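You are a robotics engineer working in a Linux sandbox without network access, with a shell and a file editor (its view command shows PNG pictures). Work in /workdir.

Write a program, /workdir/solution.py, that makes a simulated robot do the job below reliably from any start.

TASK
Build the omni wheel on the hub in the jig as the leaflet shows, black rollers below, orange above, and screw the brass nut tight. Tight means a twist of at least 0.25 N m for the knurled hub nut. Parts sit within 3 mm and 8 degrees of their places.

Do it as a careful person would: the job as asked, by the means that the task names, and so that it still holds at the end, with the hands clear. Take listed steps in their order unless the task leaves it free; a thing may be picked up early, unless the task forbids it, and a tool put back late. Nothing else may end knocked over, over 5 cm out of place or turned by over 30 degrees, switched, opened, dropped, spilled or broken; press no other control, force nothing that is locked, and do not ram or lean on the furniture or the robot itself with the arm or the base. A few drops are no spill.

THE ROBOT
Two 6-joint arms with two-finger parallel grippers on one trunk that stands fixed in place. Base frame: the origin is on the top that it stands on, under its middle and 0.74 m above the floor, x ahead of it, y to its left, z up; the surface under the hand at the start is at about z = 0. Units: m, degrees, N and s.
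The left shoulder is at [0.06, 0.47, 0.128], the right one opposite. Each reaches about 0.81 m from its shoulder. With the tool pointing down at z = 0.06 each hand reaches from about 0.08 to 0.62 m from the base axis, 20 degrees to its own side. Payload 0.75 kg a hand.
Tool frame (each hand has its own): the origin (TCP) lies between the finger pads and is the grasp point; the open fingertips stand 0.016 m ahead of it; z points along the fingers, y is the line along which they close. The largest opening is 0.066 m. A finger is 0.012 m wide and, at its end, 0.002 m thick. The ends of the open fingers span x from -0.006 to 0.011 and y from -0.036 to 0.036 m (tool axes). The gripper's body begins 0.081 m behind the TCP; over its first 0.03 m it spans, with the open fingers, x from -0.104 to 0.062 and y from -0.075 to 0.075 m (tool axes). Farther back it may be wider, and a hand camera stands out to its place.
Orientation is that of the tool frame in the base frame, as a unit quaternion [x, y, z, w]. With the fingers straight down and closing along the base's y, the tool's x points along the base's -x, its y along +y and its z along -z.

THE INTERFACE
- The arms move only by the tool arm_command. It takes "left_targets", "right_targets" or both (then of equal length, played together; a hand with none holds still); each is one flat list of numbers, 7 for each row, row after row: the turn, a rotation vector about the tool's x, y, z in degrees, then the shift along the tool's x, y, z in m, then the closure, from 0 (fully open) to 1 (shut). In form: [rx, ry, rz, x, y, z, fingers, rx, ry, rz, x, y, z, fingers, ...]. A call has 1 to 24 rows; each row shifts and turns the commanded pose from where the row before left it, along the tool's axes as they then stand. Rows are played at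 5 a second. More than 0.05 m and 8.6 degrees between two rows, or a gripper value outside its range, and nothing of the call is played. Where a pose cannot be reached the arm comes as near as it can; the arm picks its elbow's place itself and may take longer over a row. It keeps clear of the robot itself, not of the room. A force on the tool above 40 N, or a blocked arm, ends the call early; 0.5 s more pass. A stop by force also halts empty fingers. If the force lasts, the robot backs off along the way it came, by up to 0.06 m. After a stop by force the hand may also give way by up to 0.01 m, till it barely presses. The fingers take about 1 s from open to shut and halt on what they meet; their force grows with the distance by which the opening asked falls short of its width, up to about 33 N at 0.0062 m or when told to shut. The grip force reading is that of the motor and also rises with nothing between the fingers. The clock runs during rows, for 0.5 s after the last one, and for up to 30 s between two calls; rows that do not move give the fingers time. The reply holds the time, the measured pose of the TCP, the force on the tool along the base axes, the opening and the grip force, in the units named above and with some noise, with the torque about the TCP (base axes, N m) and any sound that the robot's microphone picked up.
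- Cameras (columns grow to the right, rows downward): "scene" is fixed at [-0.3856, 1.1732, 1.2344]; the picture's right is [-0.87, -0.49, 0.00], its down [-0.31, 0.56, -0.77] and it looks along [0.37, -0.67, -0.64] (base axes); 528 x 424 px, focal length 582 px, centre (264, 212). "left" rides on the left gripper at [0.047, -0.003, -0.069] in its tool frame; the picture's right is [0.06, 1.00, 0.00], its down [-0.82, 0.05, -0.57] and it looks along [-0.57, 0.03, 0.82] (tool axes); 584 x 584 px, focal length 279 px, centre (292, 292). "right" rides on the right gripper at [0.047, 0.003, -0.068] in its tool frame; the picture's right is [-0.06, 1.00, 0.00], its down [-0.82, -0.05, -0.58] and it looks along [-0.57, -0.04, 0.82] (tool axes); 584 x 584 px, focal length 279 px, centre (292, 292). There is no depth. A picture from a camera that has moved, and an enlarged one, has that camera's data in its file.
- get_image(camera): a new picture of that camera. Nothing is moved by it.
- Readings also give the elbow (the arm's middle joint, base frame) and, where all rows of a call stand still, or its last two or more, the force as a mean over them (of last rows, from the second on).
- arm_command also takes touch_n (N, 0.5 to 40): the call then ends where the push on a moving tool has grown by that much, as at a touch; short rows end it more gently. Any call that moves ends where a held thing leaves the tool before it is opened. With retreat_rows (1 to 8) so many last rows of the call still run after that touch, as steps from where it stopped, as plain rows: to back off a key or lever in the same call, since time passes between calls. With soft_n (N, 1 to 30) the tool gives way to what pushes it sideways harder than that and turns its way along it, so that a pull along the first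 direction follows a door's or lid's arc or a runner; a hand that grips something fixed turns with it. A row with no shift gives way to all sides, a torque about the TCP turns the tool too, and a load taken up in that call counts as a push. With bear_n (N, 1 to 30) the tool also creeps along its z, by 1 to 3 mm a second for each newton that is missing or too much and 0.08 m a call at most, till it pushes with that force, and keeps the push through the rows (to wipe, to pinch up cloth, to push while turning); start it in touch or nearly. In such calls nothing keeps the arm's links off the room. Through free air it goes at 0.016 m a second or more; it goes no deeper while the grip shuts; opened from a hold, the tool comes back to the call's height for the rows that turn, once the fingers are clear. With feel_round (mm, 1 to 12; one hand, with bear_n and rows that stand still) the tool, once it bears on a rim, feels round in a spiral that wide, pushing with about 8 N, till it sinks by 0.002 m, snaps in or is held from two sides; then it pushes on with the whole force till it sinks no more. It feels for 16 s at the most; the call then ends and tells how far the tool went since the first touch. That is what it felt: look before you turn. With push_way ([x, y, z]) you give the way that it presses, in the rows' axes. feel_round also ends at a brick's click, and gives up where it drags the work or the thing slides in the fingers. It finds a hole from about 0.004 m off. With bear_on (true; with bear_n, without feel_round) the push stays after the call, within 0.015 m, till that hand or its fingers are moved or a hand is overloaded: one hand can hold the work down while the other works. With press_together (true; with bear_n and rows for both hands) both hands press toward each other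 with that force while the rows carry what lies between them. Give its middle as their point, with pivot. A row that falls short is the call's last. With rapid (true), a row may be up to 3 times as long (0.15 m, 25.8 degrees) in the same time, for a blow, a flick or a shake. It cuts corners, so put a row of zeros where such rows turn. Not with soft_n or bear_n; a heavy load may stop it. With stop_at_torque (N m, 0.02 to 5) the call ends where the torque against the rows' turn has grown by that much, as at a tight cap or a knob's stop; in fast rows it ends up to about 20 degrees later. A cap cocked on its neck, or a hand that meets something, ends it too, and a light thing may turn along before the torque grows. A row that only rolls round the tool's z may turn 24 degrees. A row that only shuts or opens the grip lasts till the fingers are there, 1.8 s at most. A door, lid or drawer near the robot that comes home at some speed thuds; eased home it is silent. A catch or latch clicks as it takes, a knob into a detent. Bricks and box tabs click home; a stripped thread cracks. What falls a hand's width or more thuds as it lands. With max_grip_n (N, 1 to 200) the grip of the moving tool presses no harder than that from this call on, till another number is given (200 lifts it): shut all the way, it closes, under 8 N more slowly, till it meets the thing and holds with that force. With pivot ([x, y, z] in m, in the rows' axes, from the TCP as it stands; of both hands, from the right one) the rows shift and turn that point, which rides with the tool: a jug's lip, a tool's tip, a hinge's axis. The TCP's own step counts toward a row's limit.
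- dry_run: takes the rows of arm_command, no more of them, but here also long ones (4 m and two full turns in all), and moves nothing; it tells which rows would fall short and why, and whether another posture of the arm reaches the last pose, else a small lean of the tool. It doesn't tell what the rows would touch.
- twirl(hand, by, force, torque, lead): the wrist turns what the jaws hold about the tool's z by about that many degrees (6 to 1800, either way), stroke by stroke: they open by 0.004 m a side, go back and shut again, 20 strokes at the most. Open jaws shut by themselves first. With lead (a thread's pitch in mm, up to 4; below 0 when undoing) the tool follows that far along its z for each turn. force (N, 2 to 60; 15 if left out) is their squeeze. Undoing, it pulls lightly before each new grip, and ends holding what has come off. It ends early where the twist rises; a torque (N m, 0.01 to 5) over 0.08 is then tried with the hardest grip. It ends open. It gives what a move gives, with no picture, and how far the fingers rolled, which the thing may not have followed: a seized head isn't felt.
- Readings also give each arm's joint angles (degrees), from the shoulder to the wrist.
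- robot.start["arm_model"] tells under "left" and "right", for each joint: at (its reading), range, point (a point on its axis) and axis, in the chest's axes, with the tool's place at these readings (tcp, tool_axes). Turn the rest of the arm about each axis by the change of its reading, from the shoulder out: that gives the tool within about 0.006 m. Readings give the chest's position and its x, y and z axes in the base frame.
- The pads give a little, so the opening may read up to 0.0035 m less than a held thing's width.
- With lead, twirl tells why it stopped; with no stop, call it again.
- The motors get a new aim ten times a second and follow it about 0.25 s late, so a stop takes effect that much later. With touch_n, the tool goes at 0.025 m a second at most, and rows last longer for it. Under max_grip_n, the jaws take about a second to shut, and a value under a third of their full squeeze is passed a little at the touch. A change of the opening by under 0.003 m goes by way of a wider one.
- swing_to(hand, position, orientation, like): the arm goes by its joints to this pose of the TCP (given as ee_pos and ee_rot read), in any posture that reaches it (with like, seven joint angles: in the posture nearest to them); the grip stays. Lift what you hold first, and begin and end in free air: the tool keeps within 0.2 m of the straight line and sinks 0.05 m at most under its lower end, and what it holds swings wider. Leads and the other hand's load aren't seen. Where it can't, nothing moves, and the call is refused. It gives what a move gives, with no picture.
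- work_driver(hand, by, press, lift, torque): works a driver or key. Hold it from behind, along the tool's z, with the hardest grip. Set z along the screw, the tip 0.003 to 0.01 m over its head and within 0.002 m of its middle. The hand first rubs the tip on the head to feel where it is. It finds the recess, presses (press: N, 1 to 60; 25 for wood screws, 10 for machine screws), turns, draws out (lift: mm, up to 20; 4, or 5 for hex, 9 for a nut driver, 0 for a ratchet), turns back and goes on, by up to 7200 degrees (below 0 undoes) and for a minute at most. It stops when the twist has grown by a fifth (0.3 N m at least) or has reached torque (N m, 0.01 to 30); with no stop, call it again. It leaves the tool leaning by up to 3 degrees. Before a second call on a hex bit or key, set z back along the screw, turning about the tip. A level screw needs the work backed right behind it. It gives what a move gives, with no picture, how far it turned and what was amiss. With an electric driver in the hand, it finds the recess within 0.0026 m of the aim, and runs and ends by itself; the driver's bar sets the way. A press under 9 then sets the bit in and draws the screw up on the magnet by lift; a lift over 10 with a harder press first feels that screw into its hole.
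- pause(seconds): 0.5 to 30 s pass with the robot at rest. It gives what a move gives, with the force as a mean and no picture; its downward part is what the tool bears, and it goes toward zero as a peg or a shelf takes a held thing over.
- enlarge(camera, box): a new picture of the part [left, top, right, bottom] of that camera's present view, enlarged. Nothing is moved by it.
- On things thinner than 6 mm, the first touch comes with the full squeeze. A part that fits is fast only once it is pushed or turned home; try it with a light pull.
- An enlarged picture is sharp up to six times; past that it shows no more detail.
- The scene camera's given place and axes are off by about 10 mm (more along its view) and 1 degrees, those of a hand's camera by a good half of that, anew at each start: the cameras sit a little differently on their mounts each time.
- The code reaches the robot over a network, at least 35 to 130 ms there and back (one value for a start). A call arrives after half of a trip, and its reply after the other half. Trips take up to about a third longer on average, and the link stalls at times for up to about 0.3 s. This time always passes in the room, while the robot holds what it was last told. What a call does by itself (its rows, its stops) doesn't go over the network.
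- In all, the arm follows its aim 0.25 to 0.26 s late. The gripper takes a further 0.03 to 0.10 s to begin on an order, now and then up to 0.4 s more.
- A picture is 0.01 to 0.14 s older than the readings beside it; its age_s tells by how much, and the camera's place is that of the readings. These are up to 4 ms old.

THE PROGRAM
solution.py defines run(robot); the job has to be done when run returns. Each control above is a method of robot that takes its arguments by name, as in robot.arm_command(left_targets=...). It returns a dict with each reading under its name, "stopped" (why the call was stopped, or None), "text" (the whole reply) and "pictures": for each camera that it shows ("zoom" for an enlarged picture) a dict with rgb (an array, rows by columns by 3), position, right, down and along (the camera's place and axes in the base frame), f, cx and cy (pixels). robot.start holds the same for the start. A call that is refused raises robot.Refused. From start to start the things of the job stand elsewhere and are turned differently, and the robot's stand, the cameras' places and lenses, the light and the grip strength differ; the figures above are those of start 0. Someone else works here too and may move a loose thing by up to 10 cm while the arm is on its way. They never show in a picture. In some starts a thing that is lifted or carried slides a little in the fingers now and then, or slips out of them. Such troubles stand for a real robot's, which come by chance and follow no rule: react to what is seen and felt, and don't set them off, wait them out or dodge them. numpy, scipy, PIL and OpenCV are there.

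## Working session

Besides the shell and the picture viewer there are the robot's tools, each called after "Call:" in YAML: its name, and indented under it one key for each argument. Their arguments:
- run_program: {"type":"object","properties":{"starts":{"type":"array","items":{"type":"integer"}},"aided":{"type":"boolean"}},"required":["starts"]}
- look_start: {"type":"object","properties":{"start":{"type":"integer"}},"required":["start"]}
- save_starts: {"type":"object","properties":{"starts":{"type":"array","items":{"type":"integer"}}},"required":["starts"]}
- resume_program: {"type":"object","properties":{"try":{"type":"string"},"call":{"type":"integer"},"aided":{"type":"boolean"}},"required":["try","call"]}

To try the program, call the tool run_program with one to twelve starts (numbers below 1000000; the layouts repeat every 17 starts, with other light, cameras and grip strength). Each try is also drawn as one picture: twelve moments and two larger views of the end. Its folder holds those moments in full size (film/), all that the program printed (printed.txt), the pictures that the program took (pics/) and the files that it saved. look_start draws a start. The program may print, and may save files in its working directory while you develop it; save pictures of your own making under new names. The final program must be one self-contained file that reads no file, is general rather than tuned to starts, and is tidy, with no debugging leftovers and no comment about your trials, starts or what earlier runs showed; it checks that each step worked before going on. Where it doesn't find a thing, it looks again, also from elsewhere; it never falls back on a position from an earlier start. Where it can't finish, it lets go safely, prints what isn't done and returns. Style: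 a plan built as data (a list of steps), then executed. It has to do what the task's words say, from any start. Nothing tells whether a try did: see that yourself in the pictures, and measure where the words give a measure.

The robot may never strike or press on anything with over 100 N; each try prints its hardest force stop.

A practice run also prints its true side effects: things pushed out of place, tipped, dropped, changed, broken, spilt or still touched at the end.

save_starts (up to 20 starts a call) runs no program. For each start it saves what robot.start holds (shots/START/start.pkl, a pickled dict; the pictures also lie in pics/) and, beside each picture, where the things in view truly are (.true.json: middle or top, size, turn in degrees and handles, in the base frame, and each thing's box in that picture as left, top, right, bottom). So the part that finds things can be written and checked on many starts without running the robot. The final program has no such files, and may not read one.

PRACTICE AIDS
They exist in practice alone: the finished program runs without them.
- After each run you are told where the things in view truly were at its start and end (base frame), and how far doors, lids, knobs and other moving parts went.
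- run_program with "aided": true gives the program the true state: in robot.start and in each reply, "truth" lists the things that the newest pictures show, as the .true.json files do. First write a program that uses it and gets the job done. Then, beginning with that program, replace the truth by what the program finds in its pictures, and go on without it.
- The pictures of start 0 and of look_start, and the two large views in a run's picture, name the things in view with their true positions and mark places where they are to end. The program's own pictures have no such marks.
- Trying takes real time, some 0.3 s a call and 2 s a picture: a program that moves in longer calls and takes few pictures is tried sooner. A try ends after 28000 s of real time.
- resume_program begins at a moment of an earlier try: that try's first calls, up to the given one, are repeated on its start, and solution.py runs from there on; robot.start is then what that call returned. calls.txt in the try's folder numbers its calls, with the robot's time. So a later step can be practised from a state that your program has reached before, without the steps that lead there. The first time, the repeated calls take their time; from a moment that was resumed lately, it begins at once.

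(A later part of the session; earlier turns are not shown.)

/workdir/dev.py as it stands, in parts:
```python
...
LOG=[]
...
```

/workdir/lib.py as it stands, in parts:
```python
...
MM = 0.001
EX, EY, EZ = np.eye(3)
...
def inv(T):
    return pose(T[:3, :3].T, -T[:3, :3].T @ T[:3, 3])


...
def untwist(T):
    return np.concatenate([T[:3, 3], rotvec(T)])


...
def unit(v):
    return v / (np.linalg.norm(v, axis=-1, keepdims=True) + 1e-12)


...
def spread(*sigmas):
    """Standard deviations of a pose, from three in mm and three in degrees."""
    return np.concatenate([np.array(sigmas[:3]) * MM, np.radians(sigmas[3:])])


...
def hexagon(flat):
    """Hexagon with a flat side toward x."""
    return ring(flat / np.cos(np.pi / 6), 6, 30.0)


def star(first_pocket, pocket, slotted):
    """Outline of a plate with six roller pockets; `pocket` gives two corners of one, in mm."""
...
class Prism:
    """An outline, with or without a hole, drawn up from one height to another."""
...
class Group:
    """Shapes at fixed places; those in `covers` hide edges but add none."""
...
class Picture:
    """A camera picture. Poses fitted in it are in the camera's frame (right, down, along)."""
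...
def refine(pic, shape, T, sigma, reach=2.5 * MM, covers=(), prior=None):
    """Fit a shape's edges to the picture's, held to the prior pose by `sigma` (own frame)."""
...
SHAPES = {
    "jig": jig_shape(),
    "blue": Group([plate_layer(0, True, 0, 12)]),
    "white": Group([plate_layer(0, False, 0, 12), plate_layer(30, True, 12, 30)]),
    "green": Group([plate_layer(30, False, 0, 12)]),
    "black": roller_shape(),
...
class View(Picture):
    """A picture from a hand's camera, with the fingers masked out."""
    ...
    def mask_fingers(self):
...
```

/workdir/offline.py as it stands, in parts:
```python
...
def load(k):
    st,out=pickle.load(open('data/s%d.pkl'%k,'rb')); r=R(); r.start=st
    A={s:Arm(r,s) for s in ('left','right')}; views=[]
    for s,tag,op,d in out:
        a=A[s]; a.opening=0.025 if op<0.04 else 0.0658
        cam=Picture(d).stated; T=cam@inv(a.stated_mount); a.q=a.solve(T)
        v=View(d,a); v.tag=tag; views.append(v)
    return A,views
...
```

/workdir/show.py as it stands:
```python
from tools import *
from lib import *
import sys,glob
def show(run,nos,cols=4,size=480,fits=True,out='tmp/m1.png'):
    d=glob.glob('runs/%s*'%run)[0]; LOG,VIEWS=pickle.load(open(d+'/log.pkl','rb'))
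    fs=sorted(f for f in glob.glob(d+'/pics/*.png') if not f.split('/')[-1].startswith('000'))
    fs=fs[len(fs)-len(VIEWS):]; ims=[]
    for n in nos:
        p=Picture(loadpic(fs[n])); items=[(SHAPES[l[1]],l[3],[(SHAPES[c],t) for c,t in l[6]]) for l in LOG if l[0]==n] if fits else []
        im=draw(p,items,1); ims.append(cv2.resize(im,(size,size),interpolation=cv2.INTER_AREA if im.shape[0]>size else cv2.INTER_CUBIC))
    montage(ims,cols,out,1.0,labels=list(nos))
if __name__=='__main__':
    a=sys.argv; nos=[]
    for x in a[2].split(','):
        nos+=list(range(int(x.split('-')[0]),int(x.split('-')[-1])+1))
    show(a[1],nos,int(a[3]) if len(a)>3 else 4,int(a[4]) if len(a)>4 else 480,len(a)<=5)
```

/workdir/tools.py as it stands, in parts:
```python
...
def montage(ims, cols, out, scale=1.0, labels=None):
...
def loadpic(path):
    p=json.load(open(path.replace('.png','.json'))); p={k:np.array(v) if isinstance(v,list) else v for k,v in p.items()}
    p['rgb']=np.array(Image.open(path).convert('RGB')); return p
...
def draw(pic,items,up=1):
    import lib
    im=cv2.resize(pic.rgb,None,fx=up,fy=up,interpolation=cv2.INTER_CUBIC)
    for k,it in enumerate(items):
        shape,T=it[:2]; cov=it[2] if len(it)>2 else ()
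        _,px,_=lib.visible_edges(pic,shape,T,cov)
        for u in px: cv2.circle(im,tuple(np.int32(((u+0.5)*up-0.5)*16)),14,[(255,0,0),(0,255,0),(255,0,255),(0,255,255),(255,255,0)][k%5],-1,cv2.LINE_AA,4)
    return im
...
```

```bash
cd /workdir; head -125 runs/018_start0/printed.txt | cut -c1-130
```

```text
survey 2s [331.9  41.5   0. ] [1, 1, 1, 6, 6, 1]
SEAT blue left cost 5 from [219.4  34.4  -0.3] lean 8/8 v0 call 2 t3
    m v1 (3.6 -0.9 94.8) 0.3deg s0.76/0.81 Fz2
    m v2 (-0.7 0.2 77.4) 0.1deg s0.78/0.71 Fz-1
    m v3 (-0.7 0.3 77.3) 0.1deg s0.77/0.71 Fz-1
    m v4 (0.1 -0.0 57.0) 0.2deg s0.80/0.77 Fz-0
    m v5 (-0.4 -0.2 57.3) 0.1deg s0.79/0.72 Fz3
    P v6 (0.4 -0.8 44.0) 2.5deg s0.77/0.77 Fz2
    P v7 (-0.5 -0.2 21.4) 0.1deg s0.71/0.79 Fz-2
    P v8 (-0.3 0.1 1.4) 0.6deg s0.70/0.81 Fz-3
   inspect v9 blue [-0.4  0.   0.6  0.3  0.1 -0.1] 0.82 True
SEAT black left cost 2 from [396.5 220.6  11.9] lean 1/0 v10 call 28 t39
    m v11 (-1.3 1.0 32.3) 0.2deg s0.78/0.75 Fz-2
    m v12 (0.5 -0.1 17.2) 0.2deg s0.83/0.84 Fz-0
    P v13 (0.5 -0.1 8.8) 0.3deg s0.82/0.88 Fz1
    P v14 (-0.6 -0.0 1.1) 0.5deg s0.73/0.87 Fz-0
   inspect v15 black [ 0.1  0.3  0.2  0.  -0.1  0.1] 0.79 True
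SEAT black left cost 3 from [278.2 255.4  13. ] lean 1/0 v16 call 45 t62
    m v17 (-0.1 -2.6 32.3) 0.6deg s0.83/0.79 Fz-1
    m v18 (0.4 0.9 18.2) 0.4deg s0.85/0.78 Fz-0
    m v19 (0.2 1.0 17.7) 0.4deg s0.86/0.77 Fz-0
    P v20 (0.2 1.0 12.5) 2.2deg s0.85/0.75 Fz3
    m v21 (-0.6 -0.5 16.0) 0.8deg s0.86/0.80 Fz-4
    P v22 (0.4 0.9 11.8) 1.7deg s0.84/0.70 Fz4
    m v23 (-1.2 -0.9 14.1) 1.1deg s0.86/0.81 Fz-3
    m v24 (-0.9 -0.9 15.3) 0.4deg s0.87/0.80 Fz-4
    m v25 (1.9 1.7 17.7) 0.6deg s0.85/0.77 Fz1
    m v26 (0.6 -0.1 16.3) 0.4deg s0.85/0.79 Fz-0
    P v27 (0.8 0.8 11.9) 1.6deg s0.85/0.69 Fz4
    m v28 (0.6 -0.7 14.3) 0.8deg s0.86/0.82 Fz-3
    P v29 (0.7 1.1 12.3) 2.0deg s0.86/0.72 Fz5
    m v30 (-0.2 -0.6 15.0) 0.1deg s0.86/0.81 Fz-2
    P v31 (0.6 1.0 11.8) 1.8deg s0.86/0.69 Fz2
Mishap: the black part does not go into its seat
SEAT black left cost 3 from [458.4 241.5  11.2] lean 2/0 v33 call 88 t124
    m v34 (-1.4 0.3 34.3) 2.3deg s0.83/0.77 Fz4
    m v35 (0.5 0.6 17.0) 0.1deg s0.85/0.82 Fz-1
    P v36 (-0.2 -0.0 10.9) 0.2deg s0.84/0.84 Fz1
    m v37 (-1.3 -2.0 14.3) 0.3deg s0.84/0.85 Fz-5
    m v38 (0.2 -0.2 14.6) 0.2deg s0.84/0.82 Fz-1
    P v39 (-0.3 -0.7 9.8) 0.2deg s0.83/0.85 Fz1
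    P v40 (1.5 1.7 -1.0) 2.2deg s0.73/0.70 Fz-1
   inspect v41 black [ 0.8  0.3  0.9 -0.   0.2 -0. ] 0.80 True
SEAT black left cost 3 from [464.2 392.8  13.7] lean 6/0 v42 call 112 t160
    m v43 (-3.3 0.8 31.9) 1.9deg s0.83/0.73 Fz4
    m v44 (-0.2 -0.1 15.3) 0.3deg s0.84/0.78 Fz-1
    P v45 (1.0 1.4 10.1) 0.9deg s0.82/0.63 Fz2
    P v46 (0.9 0.8 2.6) 0.5deg s0.77/0.72 Fz6
    m v47 (-0.7 0.5 3.2) 0.5deg s0.75/0.79 Fz-3
    m v48 (0.7 0.5 5.2) 0.6deg s0.80/0.76 Fz-1
    P v49 (1.1 0.2 0.5) 0.6deg s0.74/0.81 Fz-2
   inspect v50 black [ 0.9 -0.5  0.4 -0.  -0.   0.1] 0.83 True
SEAT black left cost 4 from [425.7 138.   11.9] lean 1/0 v51 call 138 t198
    m v52 (-4.3 0.2 34.6) 2.0deg s0.83/0.81 Fz4
    m v53 (-0.3 -0.6 18.7) 0.2deg s0.84/0.83 Fz-2
    P v54 (0.9 -0.8 8.0) 0.7deg s0.84/0.83 Fz-2
    P v55 (1.1 -0.7 2.0) 1.0deg s0.77/0.84 Fz2
   inspect v56 black [ 1.  -0.5  0.   0.  -0.1  0.5] 0.77 True
SEAT black left cost 10 from [538.1 381.8  13.7] lean 7/8 v57 call 159 t230
    m v58 (-8.7 3.7 31.3) 2.5deg s0.87/0.74 Fz-2
    m v59 (1.2 -1.2 16.4) 0.3deg s0.88/0.77 Fz-3
    m v60 (0.2 0.2 18.4) 0.2deg s0.87/0.80 Fz-4
    P v61 (0.1 -1.6 8.3) 1.1deg s0.87/0.79 Fz1
    P v62 (0.3 -0.4 1.2) 1.6deg s0.83/0.74 Fz0
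SEAT black right cost -34 from [386.3   8.   50.6] lean 7/8 v75 call 206 t306
    m v76 (0.9 -0.5 32.2) 1.5deg s0.84/0.73 Fz2
    m v77 (0.3 -0.1 17.6) 0.1deg s0.88/0.78 Fz2
    P v78 (0.8 -1.1 8.3) 0.5deg s0.85/0.80 Fz-1
    P v79 (1.1 0.5 1.8) 1.3deg s0.72/0.79 Fz5
   inspect v80 black [ 0.  -0.   1.9  0.   0.   0.5] 0.85 False
SEAT black right cost -36 from [386.7  10.3  45.4] lean 8/8 v81 call 223 t335
    m v82 (1.3 -0.5 32.7) 1.1deg s0.85/0.73 Fz5
    m v83 (-0.8 0.3 16.6) 0.2deg s0.87/0.79 Fz-4
    P v84 (-0.2 0.5 8.3) 0.6deg s0.80/0.82 Fz-3
    P v85 (0.4 0.6 1.6) 1.0deg s0.68/0.82 Fz-2
   inspect v86 black [-1.3  0.1  1.6  0.1  0.2  0.9] 0.88 True
SEAT black left cost 14 from [280.3 254.8  12.2] lean 0/0 v87 call 240 t362
    m v88 (-1.8 -1.3 31.6) 0.3deg s0.81/0.80 Fz-2
    m v89 (-0.6 -0.0 17.6) 0.3deg s0.83/0.83 Fz0
    P v90 (0.3 0.3 5.9) 0.2deg s0.79/0.84 Fz1
    P v91 (0.8 0.4 1.4) 0.5deg s0.73/0.86 Fz2
   inspect v92 black [ 0.7 -0.4  0.9  0.   0.3  0.1] 0.82 True
SEAT white right cost 4 from [ 145.  -148.1    1.1] lean 8/8 v93 call 258 t391
    m v94 (-4.0 -1.0 78.0) 0.4deg s0.78/0.82 Fz-5
    m v95 (-1.1 0.6 64.0) 0.4deg s0.79/0.75 Fz2
    m v96 (-0.2 0.1 64.2) 0.2deg s0.78/0.83 Fz-1
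    m v97 (-0.2 0.0 64.3) 0.2deg s0.78/0.83 Fz-1
    m v98 (-0.5 0.2 50.2) 0.2deg s0.81/0.70 Fz-3
    P v99 (-1.5 1.9 38.6) 0.2deg s0.81/0.74 Fz6
    m v100 (-1.2 0.4 40.3) 0.2deg s0.80/0.71 Fz-2
    m v101 (-0.8 0.2 41.3) 0.3deg s0.80/0.69 Fz-2
    P v102 (-1.7 1.9 38.8) 0.5deg s0.81/0.73 Fz5
    m v103 (-1.8 0.1 40.0) 0.4deg s0.79/0.77 Fz-7
    m v104 (0.6 0.9 42.5) 0.1deg s0.80/0.71 Fz-0
    m v105 (-0.9 0.2 41.0) 0.3deg s0.80/0.79 Fz-4
    P v106 (-2.4 1.2 34.4) 0.4deg s0.81/0.66 Fz-0
    P v107 (-2.1 0.8 16.3) 0.3deg s0.80/0.80 Fz-4
    P v108 (-2.3 1.0 0.7) 0.2deg s0.72/0.86 Fz-6
   inspect v109 white [-0.1 -0.2  1.3 -0.1 -0.2  0. ] 0.84 True
SEAT orange right cost 11 from [ 375.4 -127.5   13.4] lean 17/16 v110 call 298 t464
    m v111 (-0.5 1.7 30.9) 1.2deg s0.81/0.81 Fz4
    m v112 (1.6 -0.4 19.1) 0.6deg s0.80/0.77 Fz4
    m v113 (0.1 0.1 17.1) 0.3deg s0.81/0.79 Fz-5
    P v114 (-0.6 1.2 11.1) 1.3deg s0.81/0.80 Fz-4
    m v115 (-1.0 -0.6 15.6) 1.0deg s0.81/0.78 Fz-1
    m v116 (-0.4 1.4 16.9) 0.3deg s0.80/0.78 Fz-2
    m v117 (0.0 1.9 17.1) 0.3deg s0.81/0.79 Fz3
    m v118 (-0.7 1.0 13.1) 0.2deg s0.79/0.80 Fz3
    P v119 (1.0 0.4 9.1) 0.7deg s0.79/0.81 Fz-2
    P v120 (0.5 0.8 5.3) 0.9deg s0.74/0.84 Fz-0
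    m v121 (0.7 0.6 13.7) 0.4deg s0.82/0.78 Fz1
    m v122 (0.5 1.6 9.6) 0.4deg s0.79/0.80 Fz3
    m v123 (0.6 -0.3 9.6) 0.4deg s0.79/0.82 Fz2
    P v124 (0.2 0.0 1.3) 1.2deg s0.64/0.86 Fz-2
   inspect v125 orange [-0.9  0.1  1.5  0.1  0.7  0.3] 0.84 True
SEAT orange right cost 3 from [ 444.9 -352.2   13.3] lean 2/0 v126 call 340 t538
    m v127 (2.0 0.9 31.0) 0.9deg s0.76/0.78 Fz3
    m v128 (0.5 0.3 16.1) 0.1deg s0.82/0.80 Fz2
    P v129 (1.9 -0.5 12.6) 0.4deg s0.82/0.81 Fz5
    m v130 (0.1 0.5 17.7) 0.2deg s0.81/0.81 Fz-2
    P v131 (1.5 -0.6 9.8) 0.3deg s0.79/0.83 Fz-2
    P v132 (1.8 -0.6 0.3) 0.8deg s0.73/0.81 Fz5
   inspect v133 orange [-0.2 -0.4  0.9  0.1  0.4 -0.4] 0.85 True
SEAT orange right cost 5 from [ 199.5 -297.9   13. ] lean 23/0 v134 call 363 t586
Mishap: there is no clear way for the right arm
```

View /workdir/runs/018_start0/film.png

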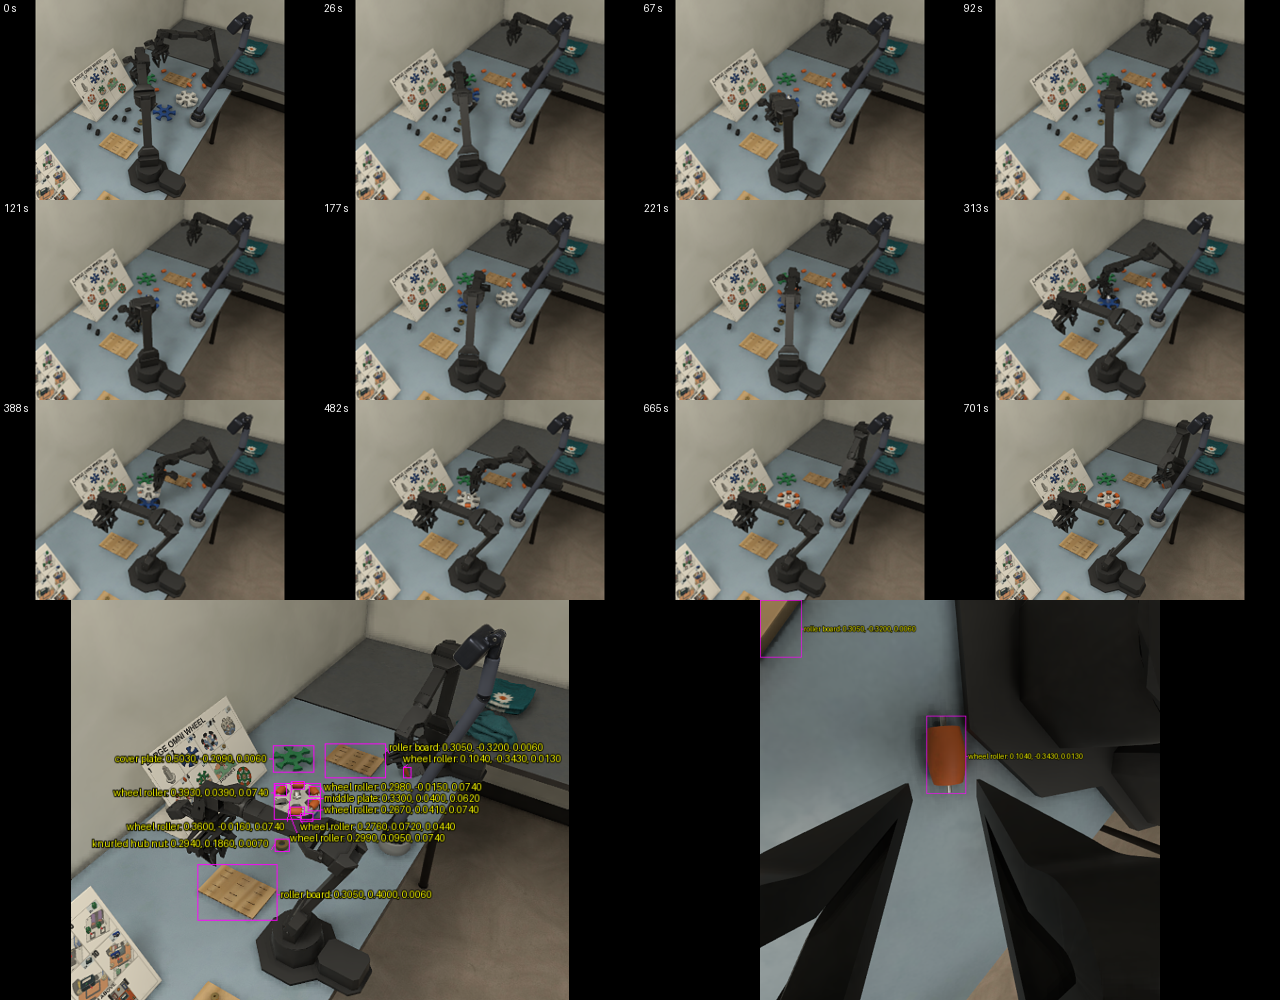

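```bash
cd /workdir && python show.py 018 19,20,31,62,63,80 3 640
```

```text
(no output)
```

View /workdir/tmp/m1.png

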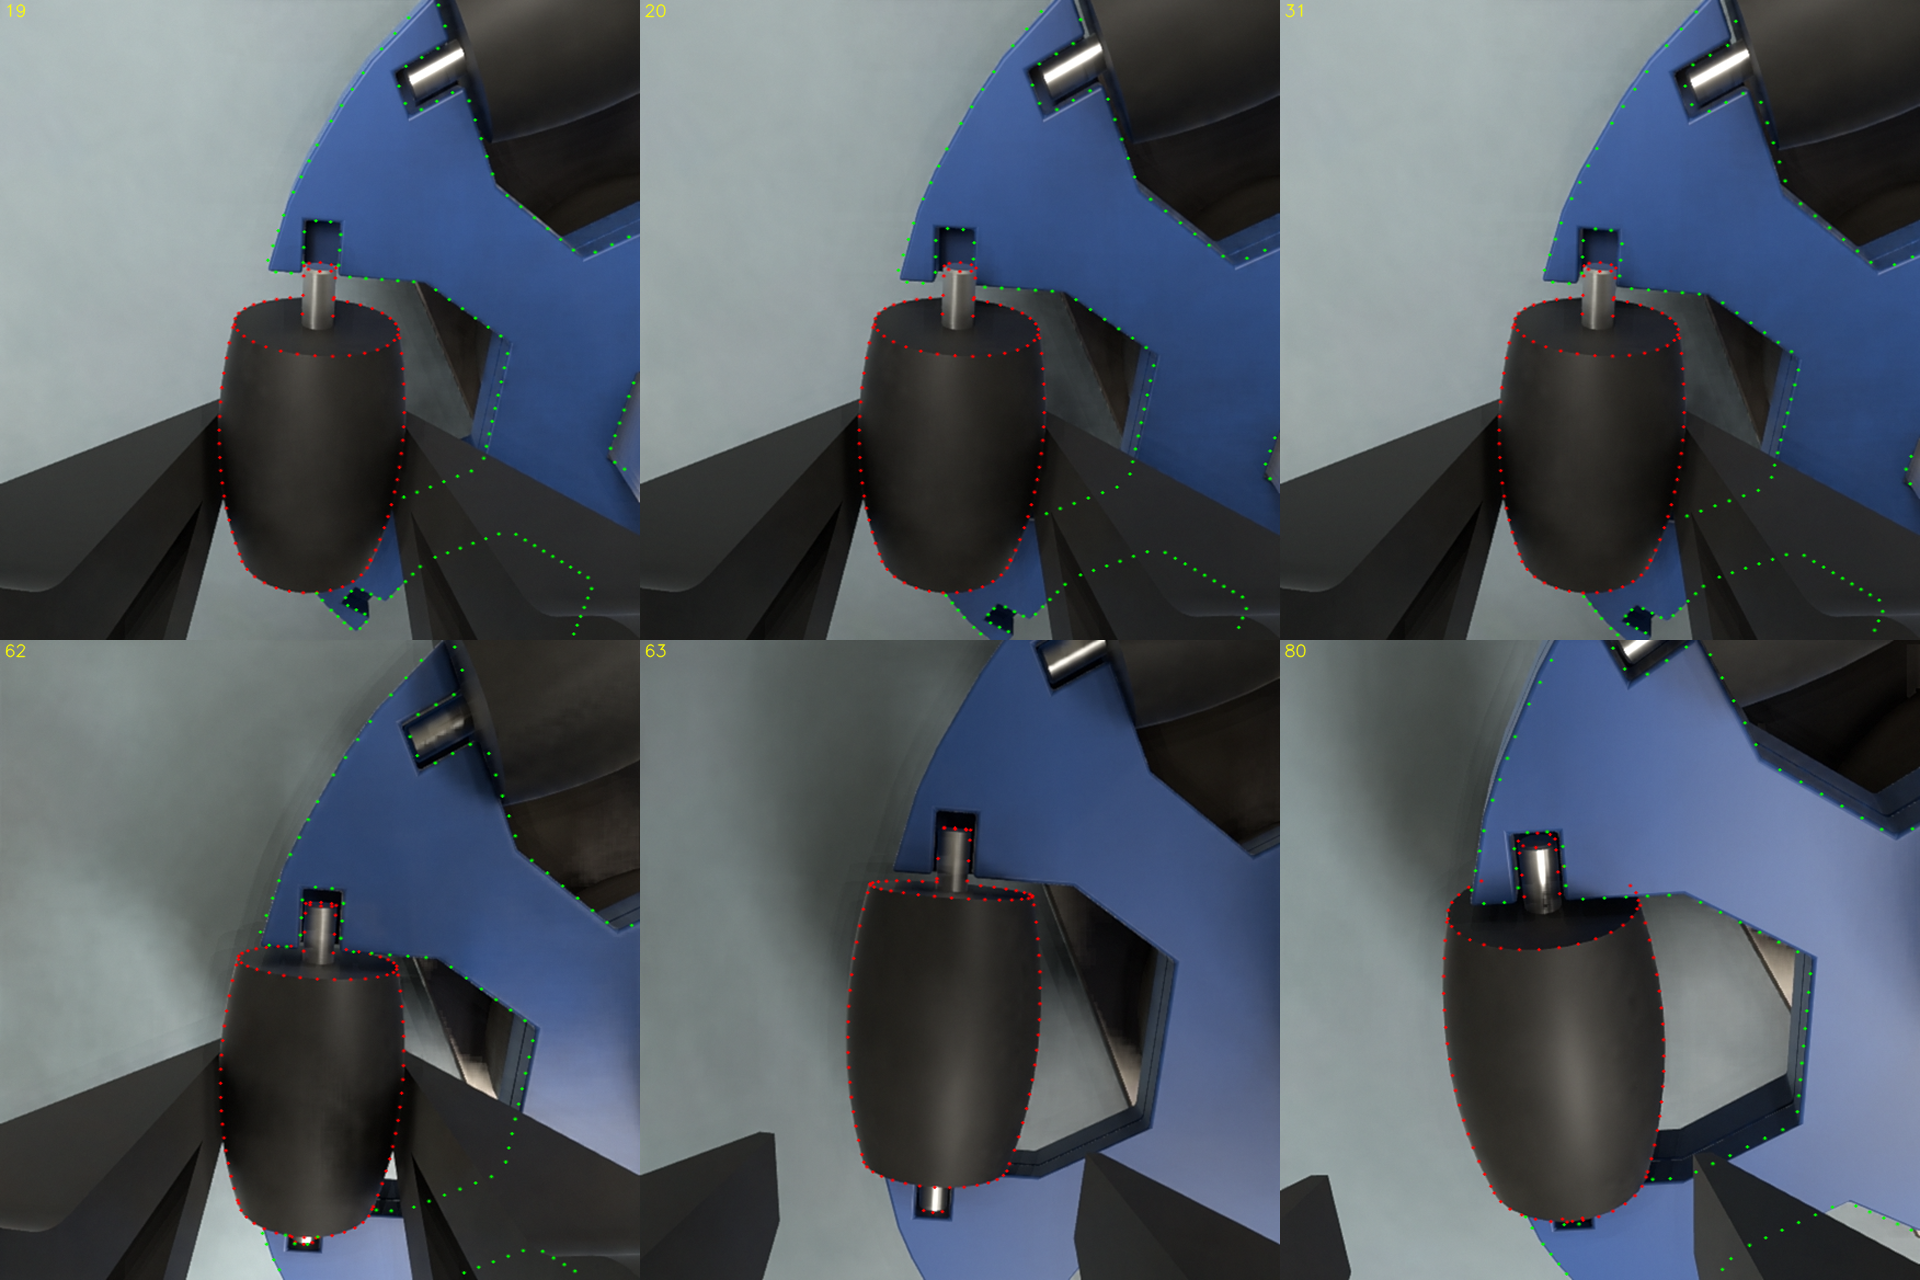

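```bash
cd /workdir && cat > t24.py <<'E'
from show import *
import lib
d=glob.glob('runs/018*')[0]; LOG,VIEWS=pickle.load(open(d+'/log.pkl','rb'))
fs=sorted(f for f in glob.glob(d+'/pics/*.png') if not f.split('/')[-1].startswith('000'))
class A: pass
def pic(n):
    p=Picture(loadpic(fs[n])); p.arm=A(); p.arm.mount=VIEWS[n][2]; p.opening=VIEWS[n][1]; return View.mask_fingers(p)
if __name__=='__main__':
  fine=Group([Prism(star(0,[(34,11),(48,19)],True),0,12*MM,hexagon(13.3*MM),step=1*MM)])
  ims=[]
  for n in (19,12,58,80):
    p=pic(n); l=[l for l in LOG if l[0]==n and l[1]=='blue'][-1]; cov=[(SHAPES[c],t) for c,t in l[6]]
    f=refine(p,fine,l[3],spread(5,5,5,3,3,3),1.0*MM,cov)
    print(n,p.rgb.shape,p.f,'%.2f %.2f'%(l[4],f.score),'vs prior',untwist(inv(l[2])@l[3])*(1e3,1e3,1e3,57,57,57),untwist(inv(l[2])@f.T)*(1e3,1e3,1e3,57,57,57))
    ims.append(draw(p,[(fine,f.T,cov)],1)[:760,:])
  montage(ims[:2],2,'tmp/m1.png',1.1)
E
python t24.py
```

```text
19 (584, 584, 3) 615.0 0.77 0.77 vs prior [ 0.09 -0.21  0.59 -0.   -0.02 -0.07] [ 0.14 -0.21  0.85 -0.01 -0.35 -0.06]
12 (584, 584, 3) 615.0 0.84 0.84 vs prior [ 0.29  0.52  0.89  0.03 -0.04  0.04] [ 0.46  0.51  1.23 -0.33 -0.52  0.08]
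58 (584, 584, 3) 615.0 0.74 0.75 vs prior [ 0.37  1.22  0.84 -0.04 -0.02  1.83] [ 0.4   1.14  0.85 -0.22 -0.11  1.89]
80 (584, 584, 3) 970.1 0.72 0.80 vs prior [ 1.24  0.29  1.11  0.01 -0.    0.37] [0.95 0.35 1.26 2.17 0.64 1.23]
```

View /workdir/tmp/m1.png

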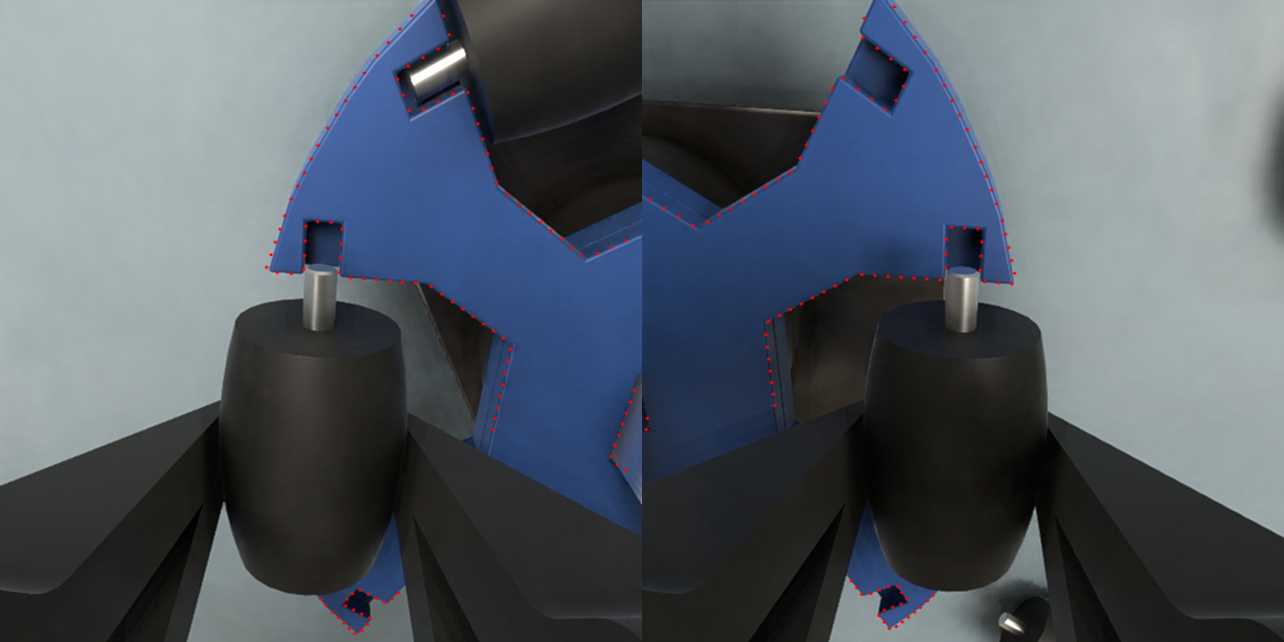

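```bash
cd /workdir && python - <<'E'
from show import *
from t24 import *
ims=[]
for n in (94,96,98,99,106,107,2,4):
    p=pic(n); items=[(SHAPES[l[1]],l[3],[(SHAPES[c],t) for c,t in l[6]]) for l in LOG if l[0]==n]
    im=draw(p,items,3); ims.append(im[0:780,500:1280])
    l=[l for l in LOG if l[0]==n][-1]; print(n,untwist(inv(l[2])@l[3])*(1e3,1e3,1e3,57,57,57))
montage(ims,4,'tmp/m1.png',0.6,labels=(94,96,98,99,106,107,2,4))
M=pickle.load(open(d+'/moves.pkl','rb')); E={}
for side,a,b,c,q,cl,op in M:
    sh=np.array([0.06,0.47 if side=='left' else -0.47,0]); r=unit((b[:3,3]-sh)*(1,1,0)); R=np.array([r,np.cross(EZ,r),EZ])
    dv=R@(b-a)[:3,3]/MM; e=R@(c-b)[:3,3]/MM
    k='down' if dv[2]<-4 else 'up' if dv[2]>4 else 'flat'
    if k=='down' and cl==1 and b[2,3]<0.058 : k='press'
    E.setdefault((side,k,'held' if cl==1 else 'open'),[]).append(e)
for k in sorted(E): print(k,len(E[k]),np.mean(E[k],0),np.std(E[k],0))
E
```

```text
94 [-0.55 -1.94  0.17  0.05 -0.1   0.04]
96 [-0.51 -2.08  0.13  0.04 -0.08  0.04]
98 [-0.41 -2.36  0.08  0.11 -0.16  0.03]
99 [-0.98 -2.57  0.43  0.09 -0.05 -0.  ]
106 [-0.97 -2.62  0.41  0.17 -0.04  0.01]
107 [-1.1  -2.95  0.34  0.14 -0.09  0.01]
2 [ 0.24 -0.14 -0.75  0.02  0.07 -0.  ]
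4 [ 0.1  -0.38 -0.63 -0.06  0.08 -0.  ]
('left', 'down', 'held') 23 [0.61 0.13 0.46] [0.7  0.48 1.74]
('left', 'down', 'open') 8 [ 0.81 -0.04  0.3 ] [0.83 0.33 0.62]
('left', 'flat', 'held') 9 [ 0.22 -0.04 -0.32] [1.04 0.41 1.76]
('left', 'press', 'held') 9 [0.82 0.29 1.33] [0.66 0.16 0.87]
('left', 'up', 'held') 14 [-0.8  -0.24 -1.39] [0.72 0.32 0.78]
('left', 'up', 'open') 8 [-0.05  0.02 -0.39] [0.65 0.26 0.95]
('right', 'down', 'held') 30 [0.44 0.27 0.86] [0.71 0.8  1.78]
('right', 'down', 'open') 10 [ 1.36 -0.25  0.53] [1.11 0.32 0.83]
('right', 'flat', 'held') 17 [ 0.08  0.47 -0.43] [0.45 0.63 1.52]
('right', 'press', 'held') 4 [1.28 0.04 0.58] [1.17 0.31 0.65]
('right', 'up', 'held') 13 [-0.65  0.03  0.02] [0.79 0.4  1.93]
('right', 'up', 'open') 10 [-0.36  0.09  0.55] [0.8  0.84 0.64]
```

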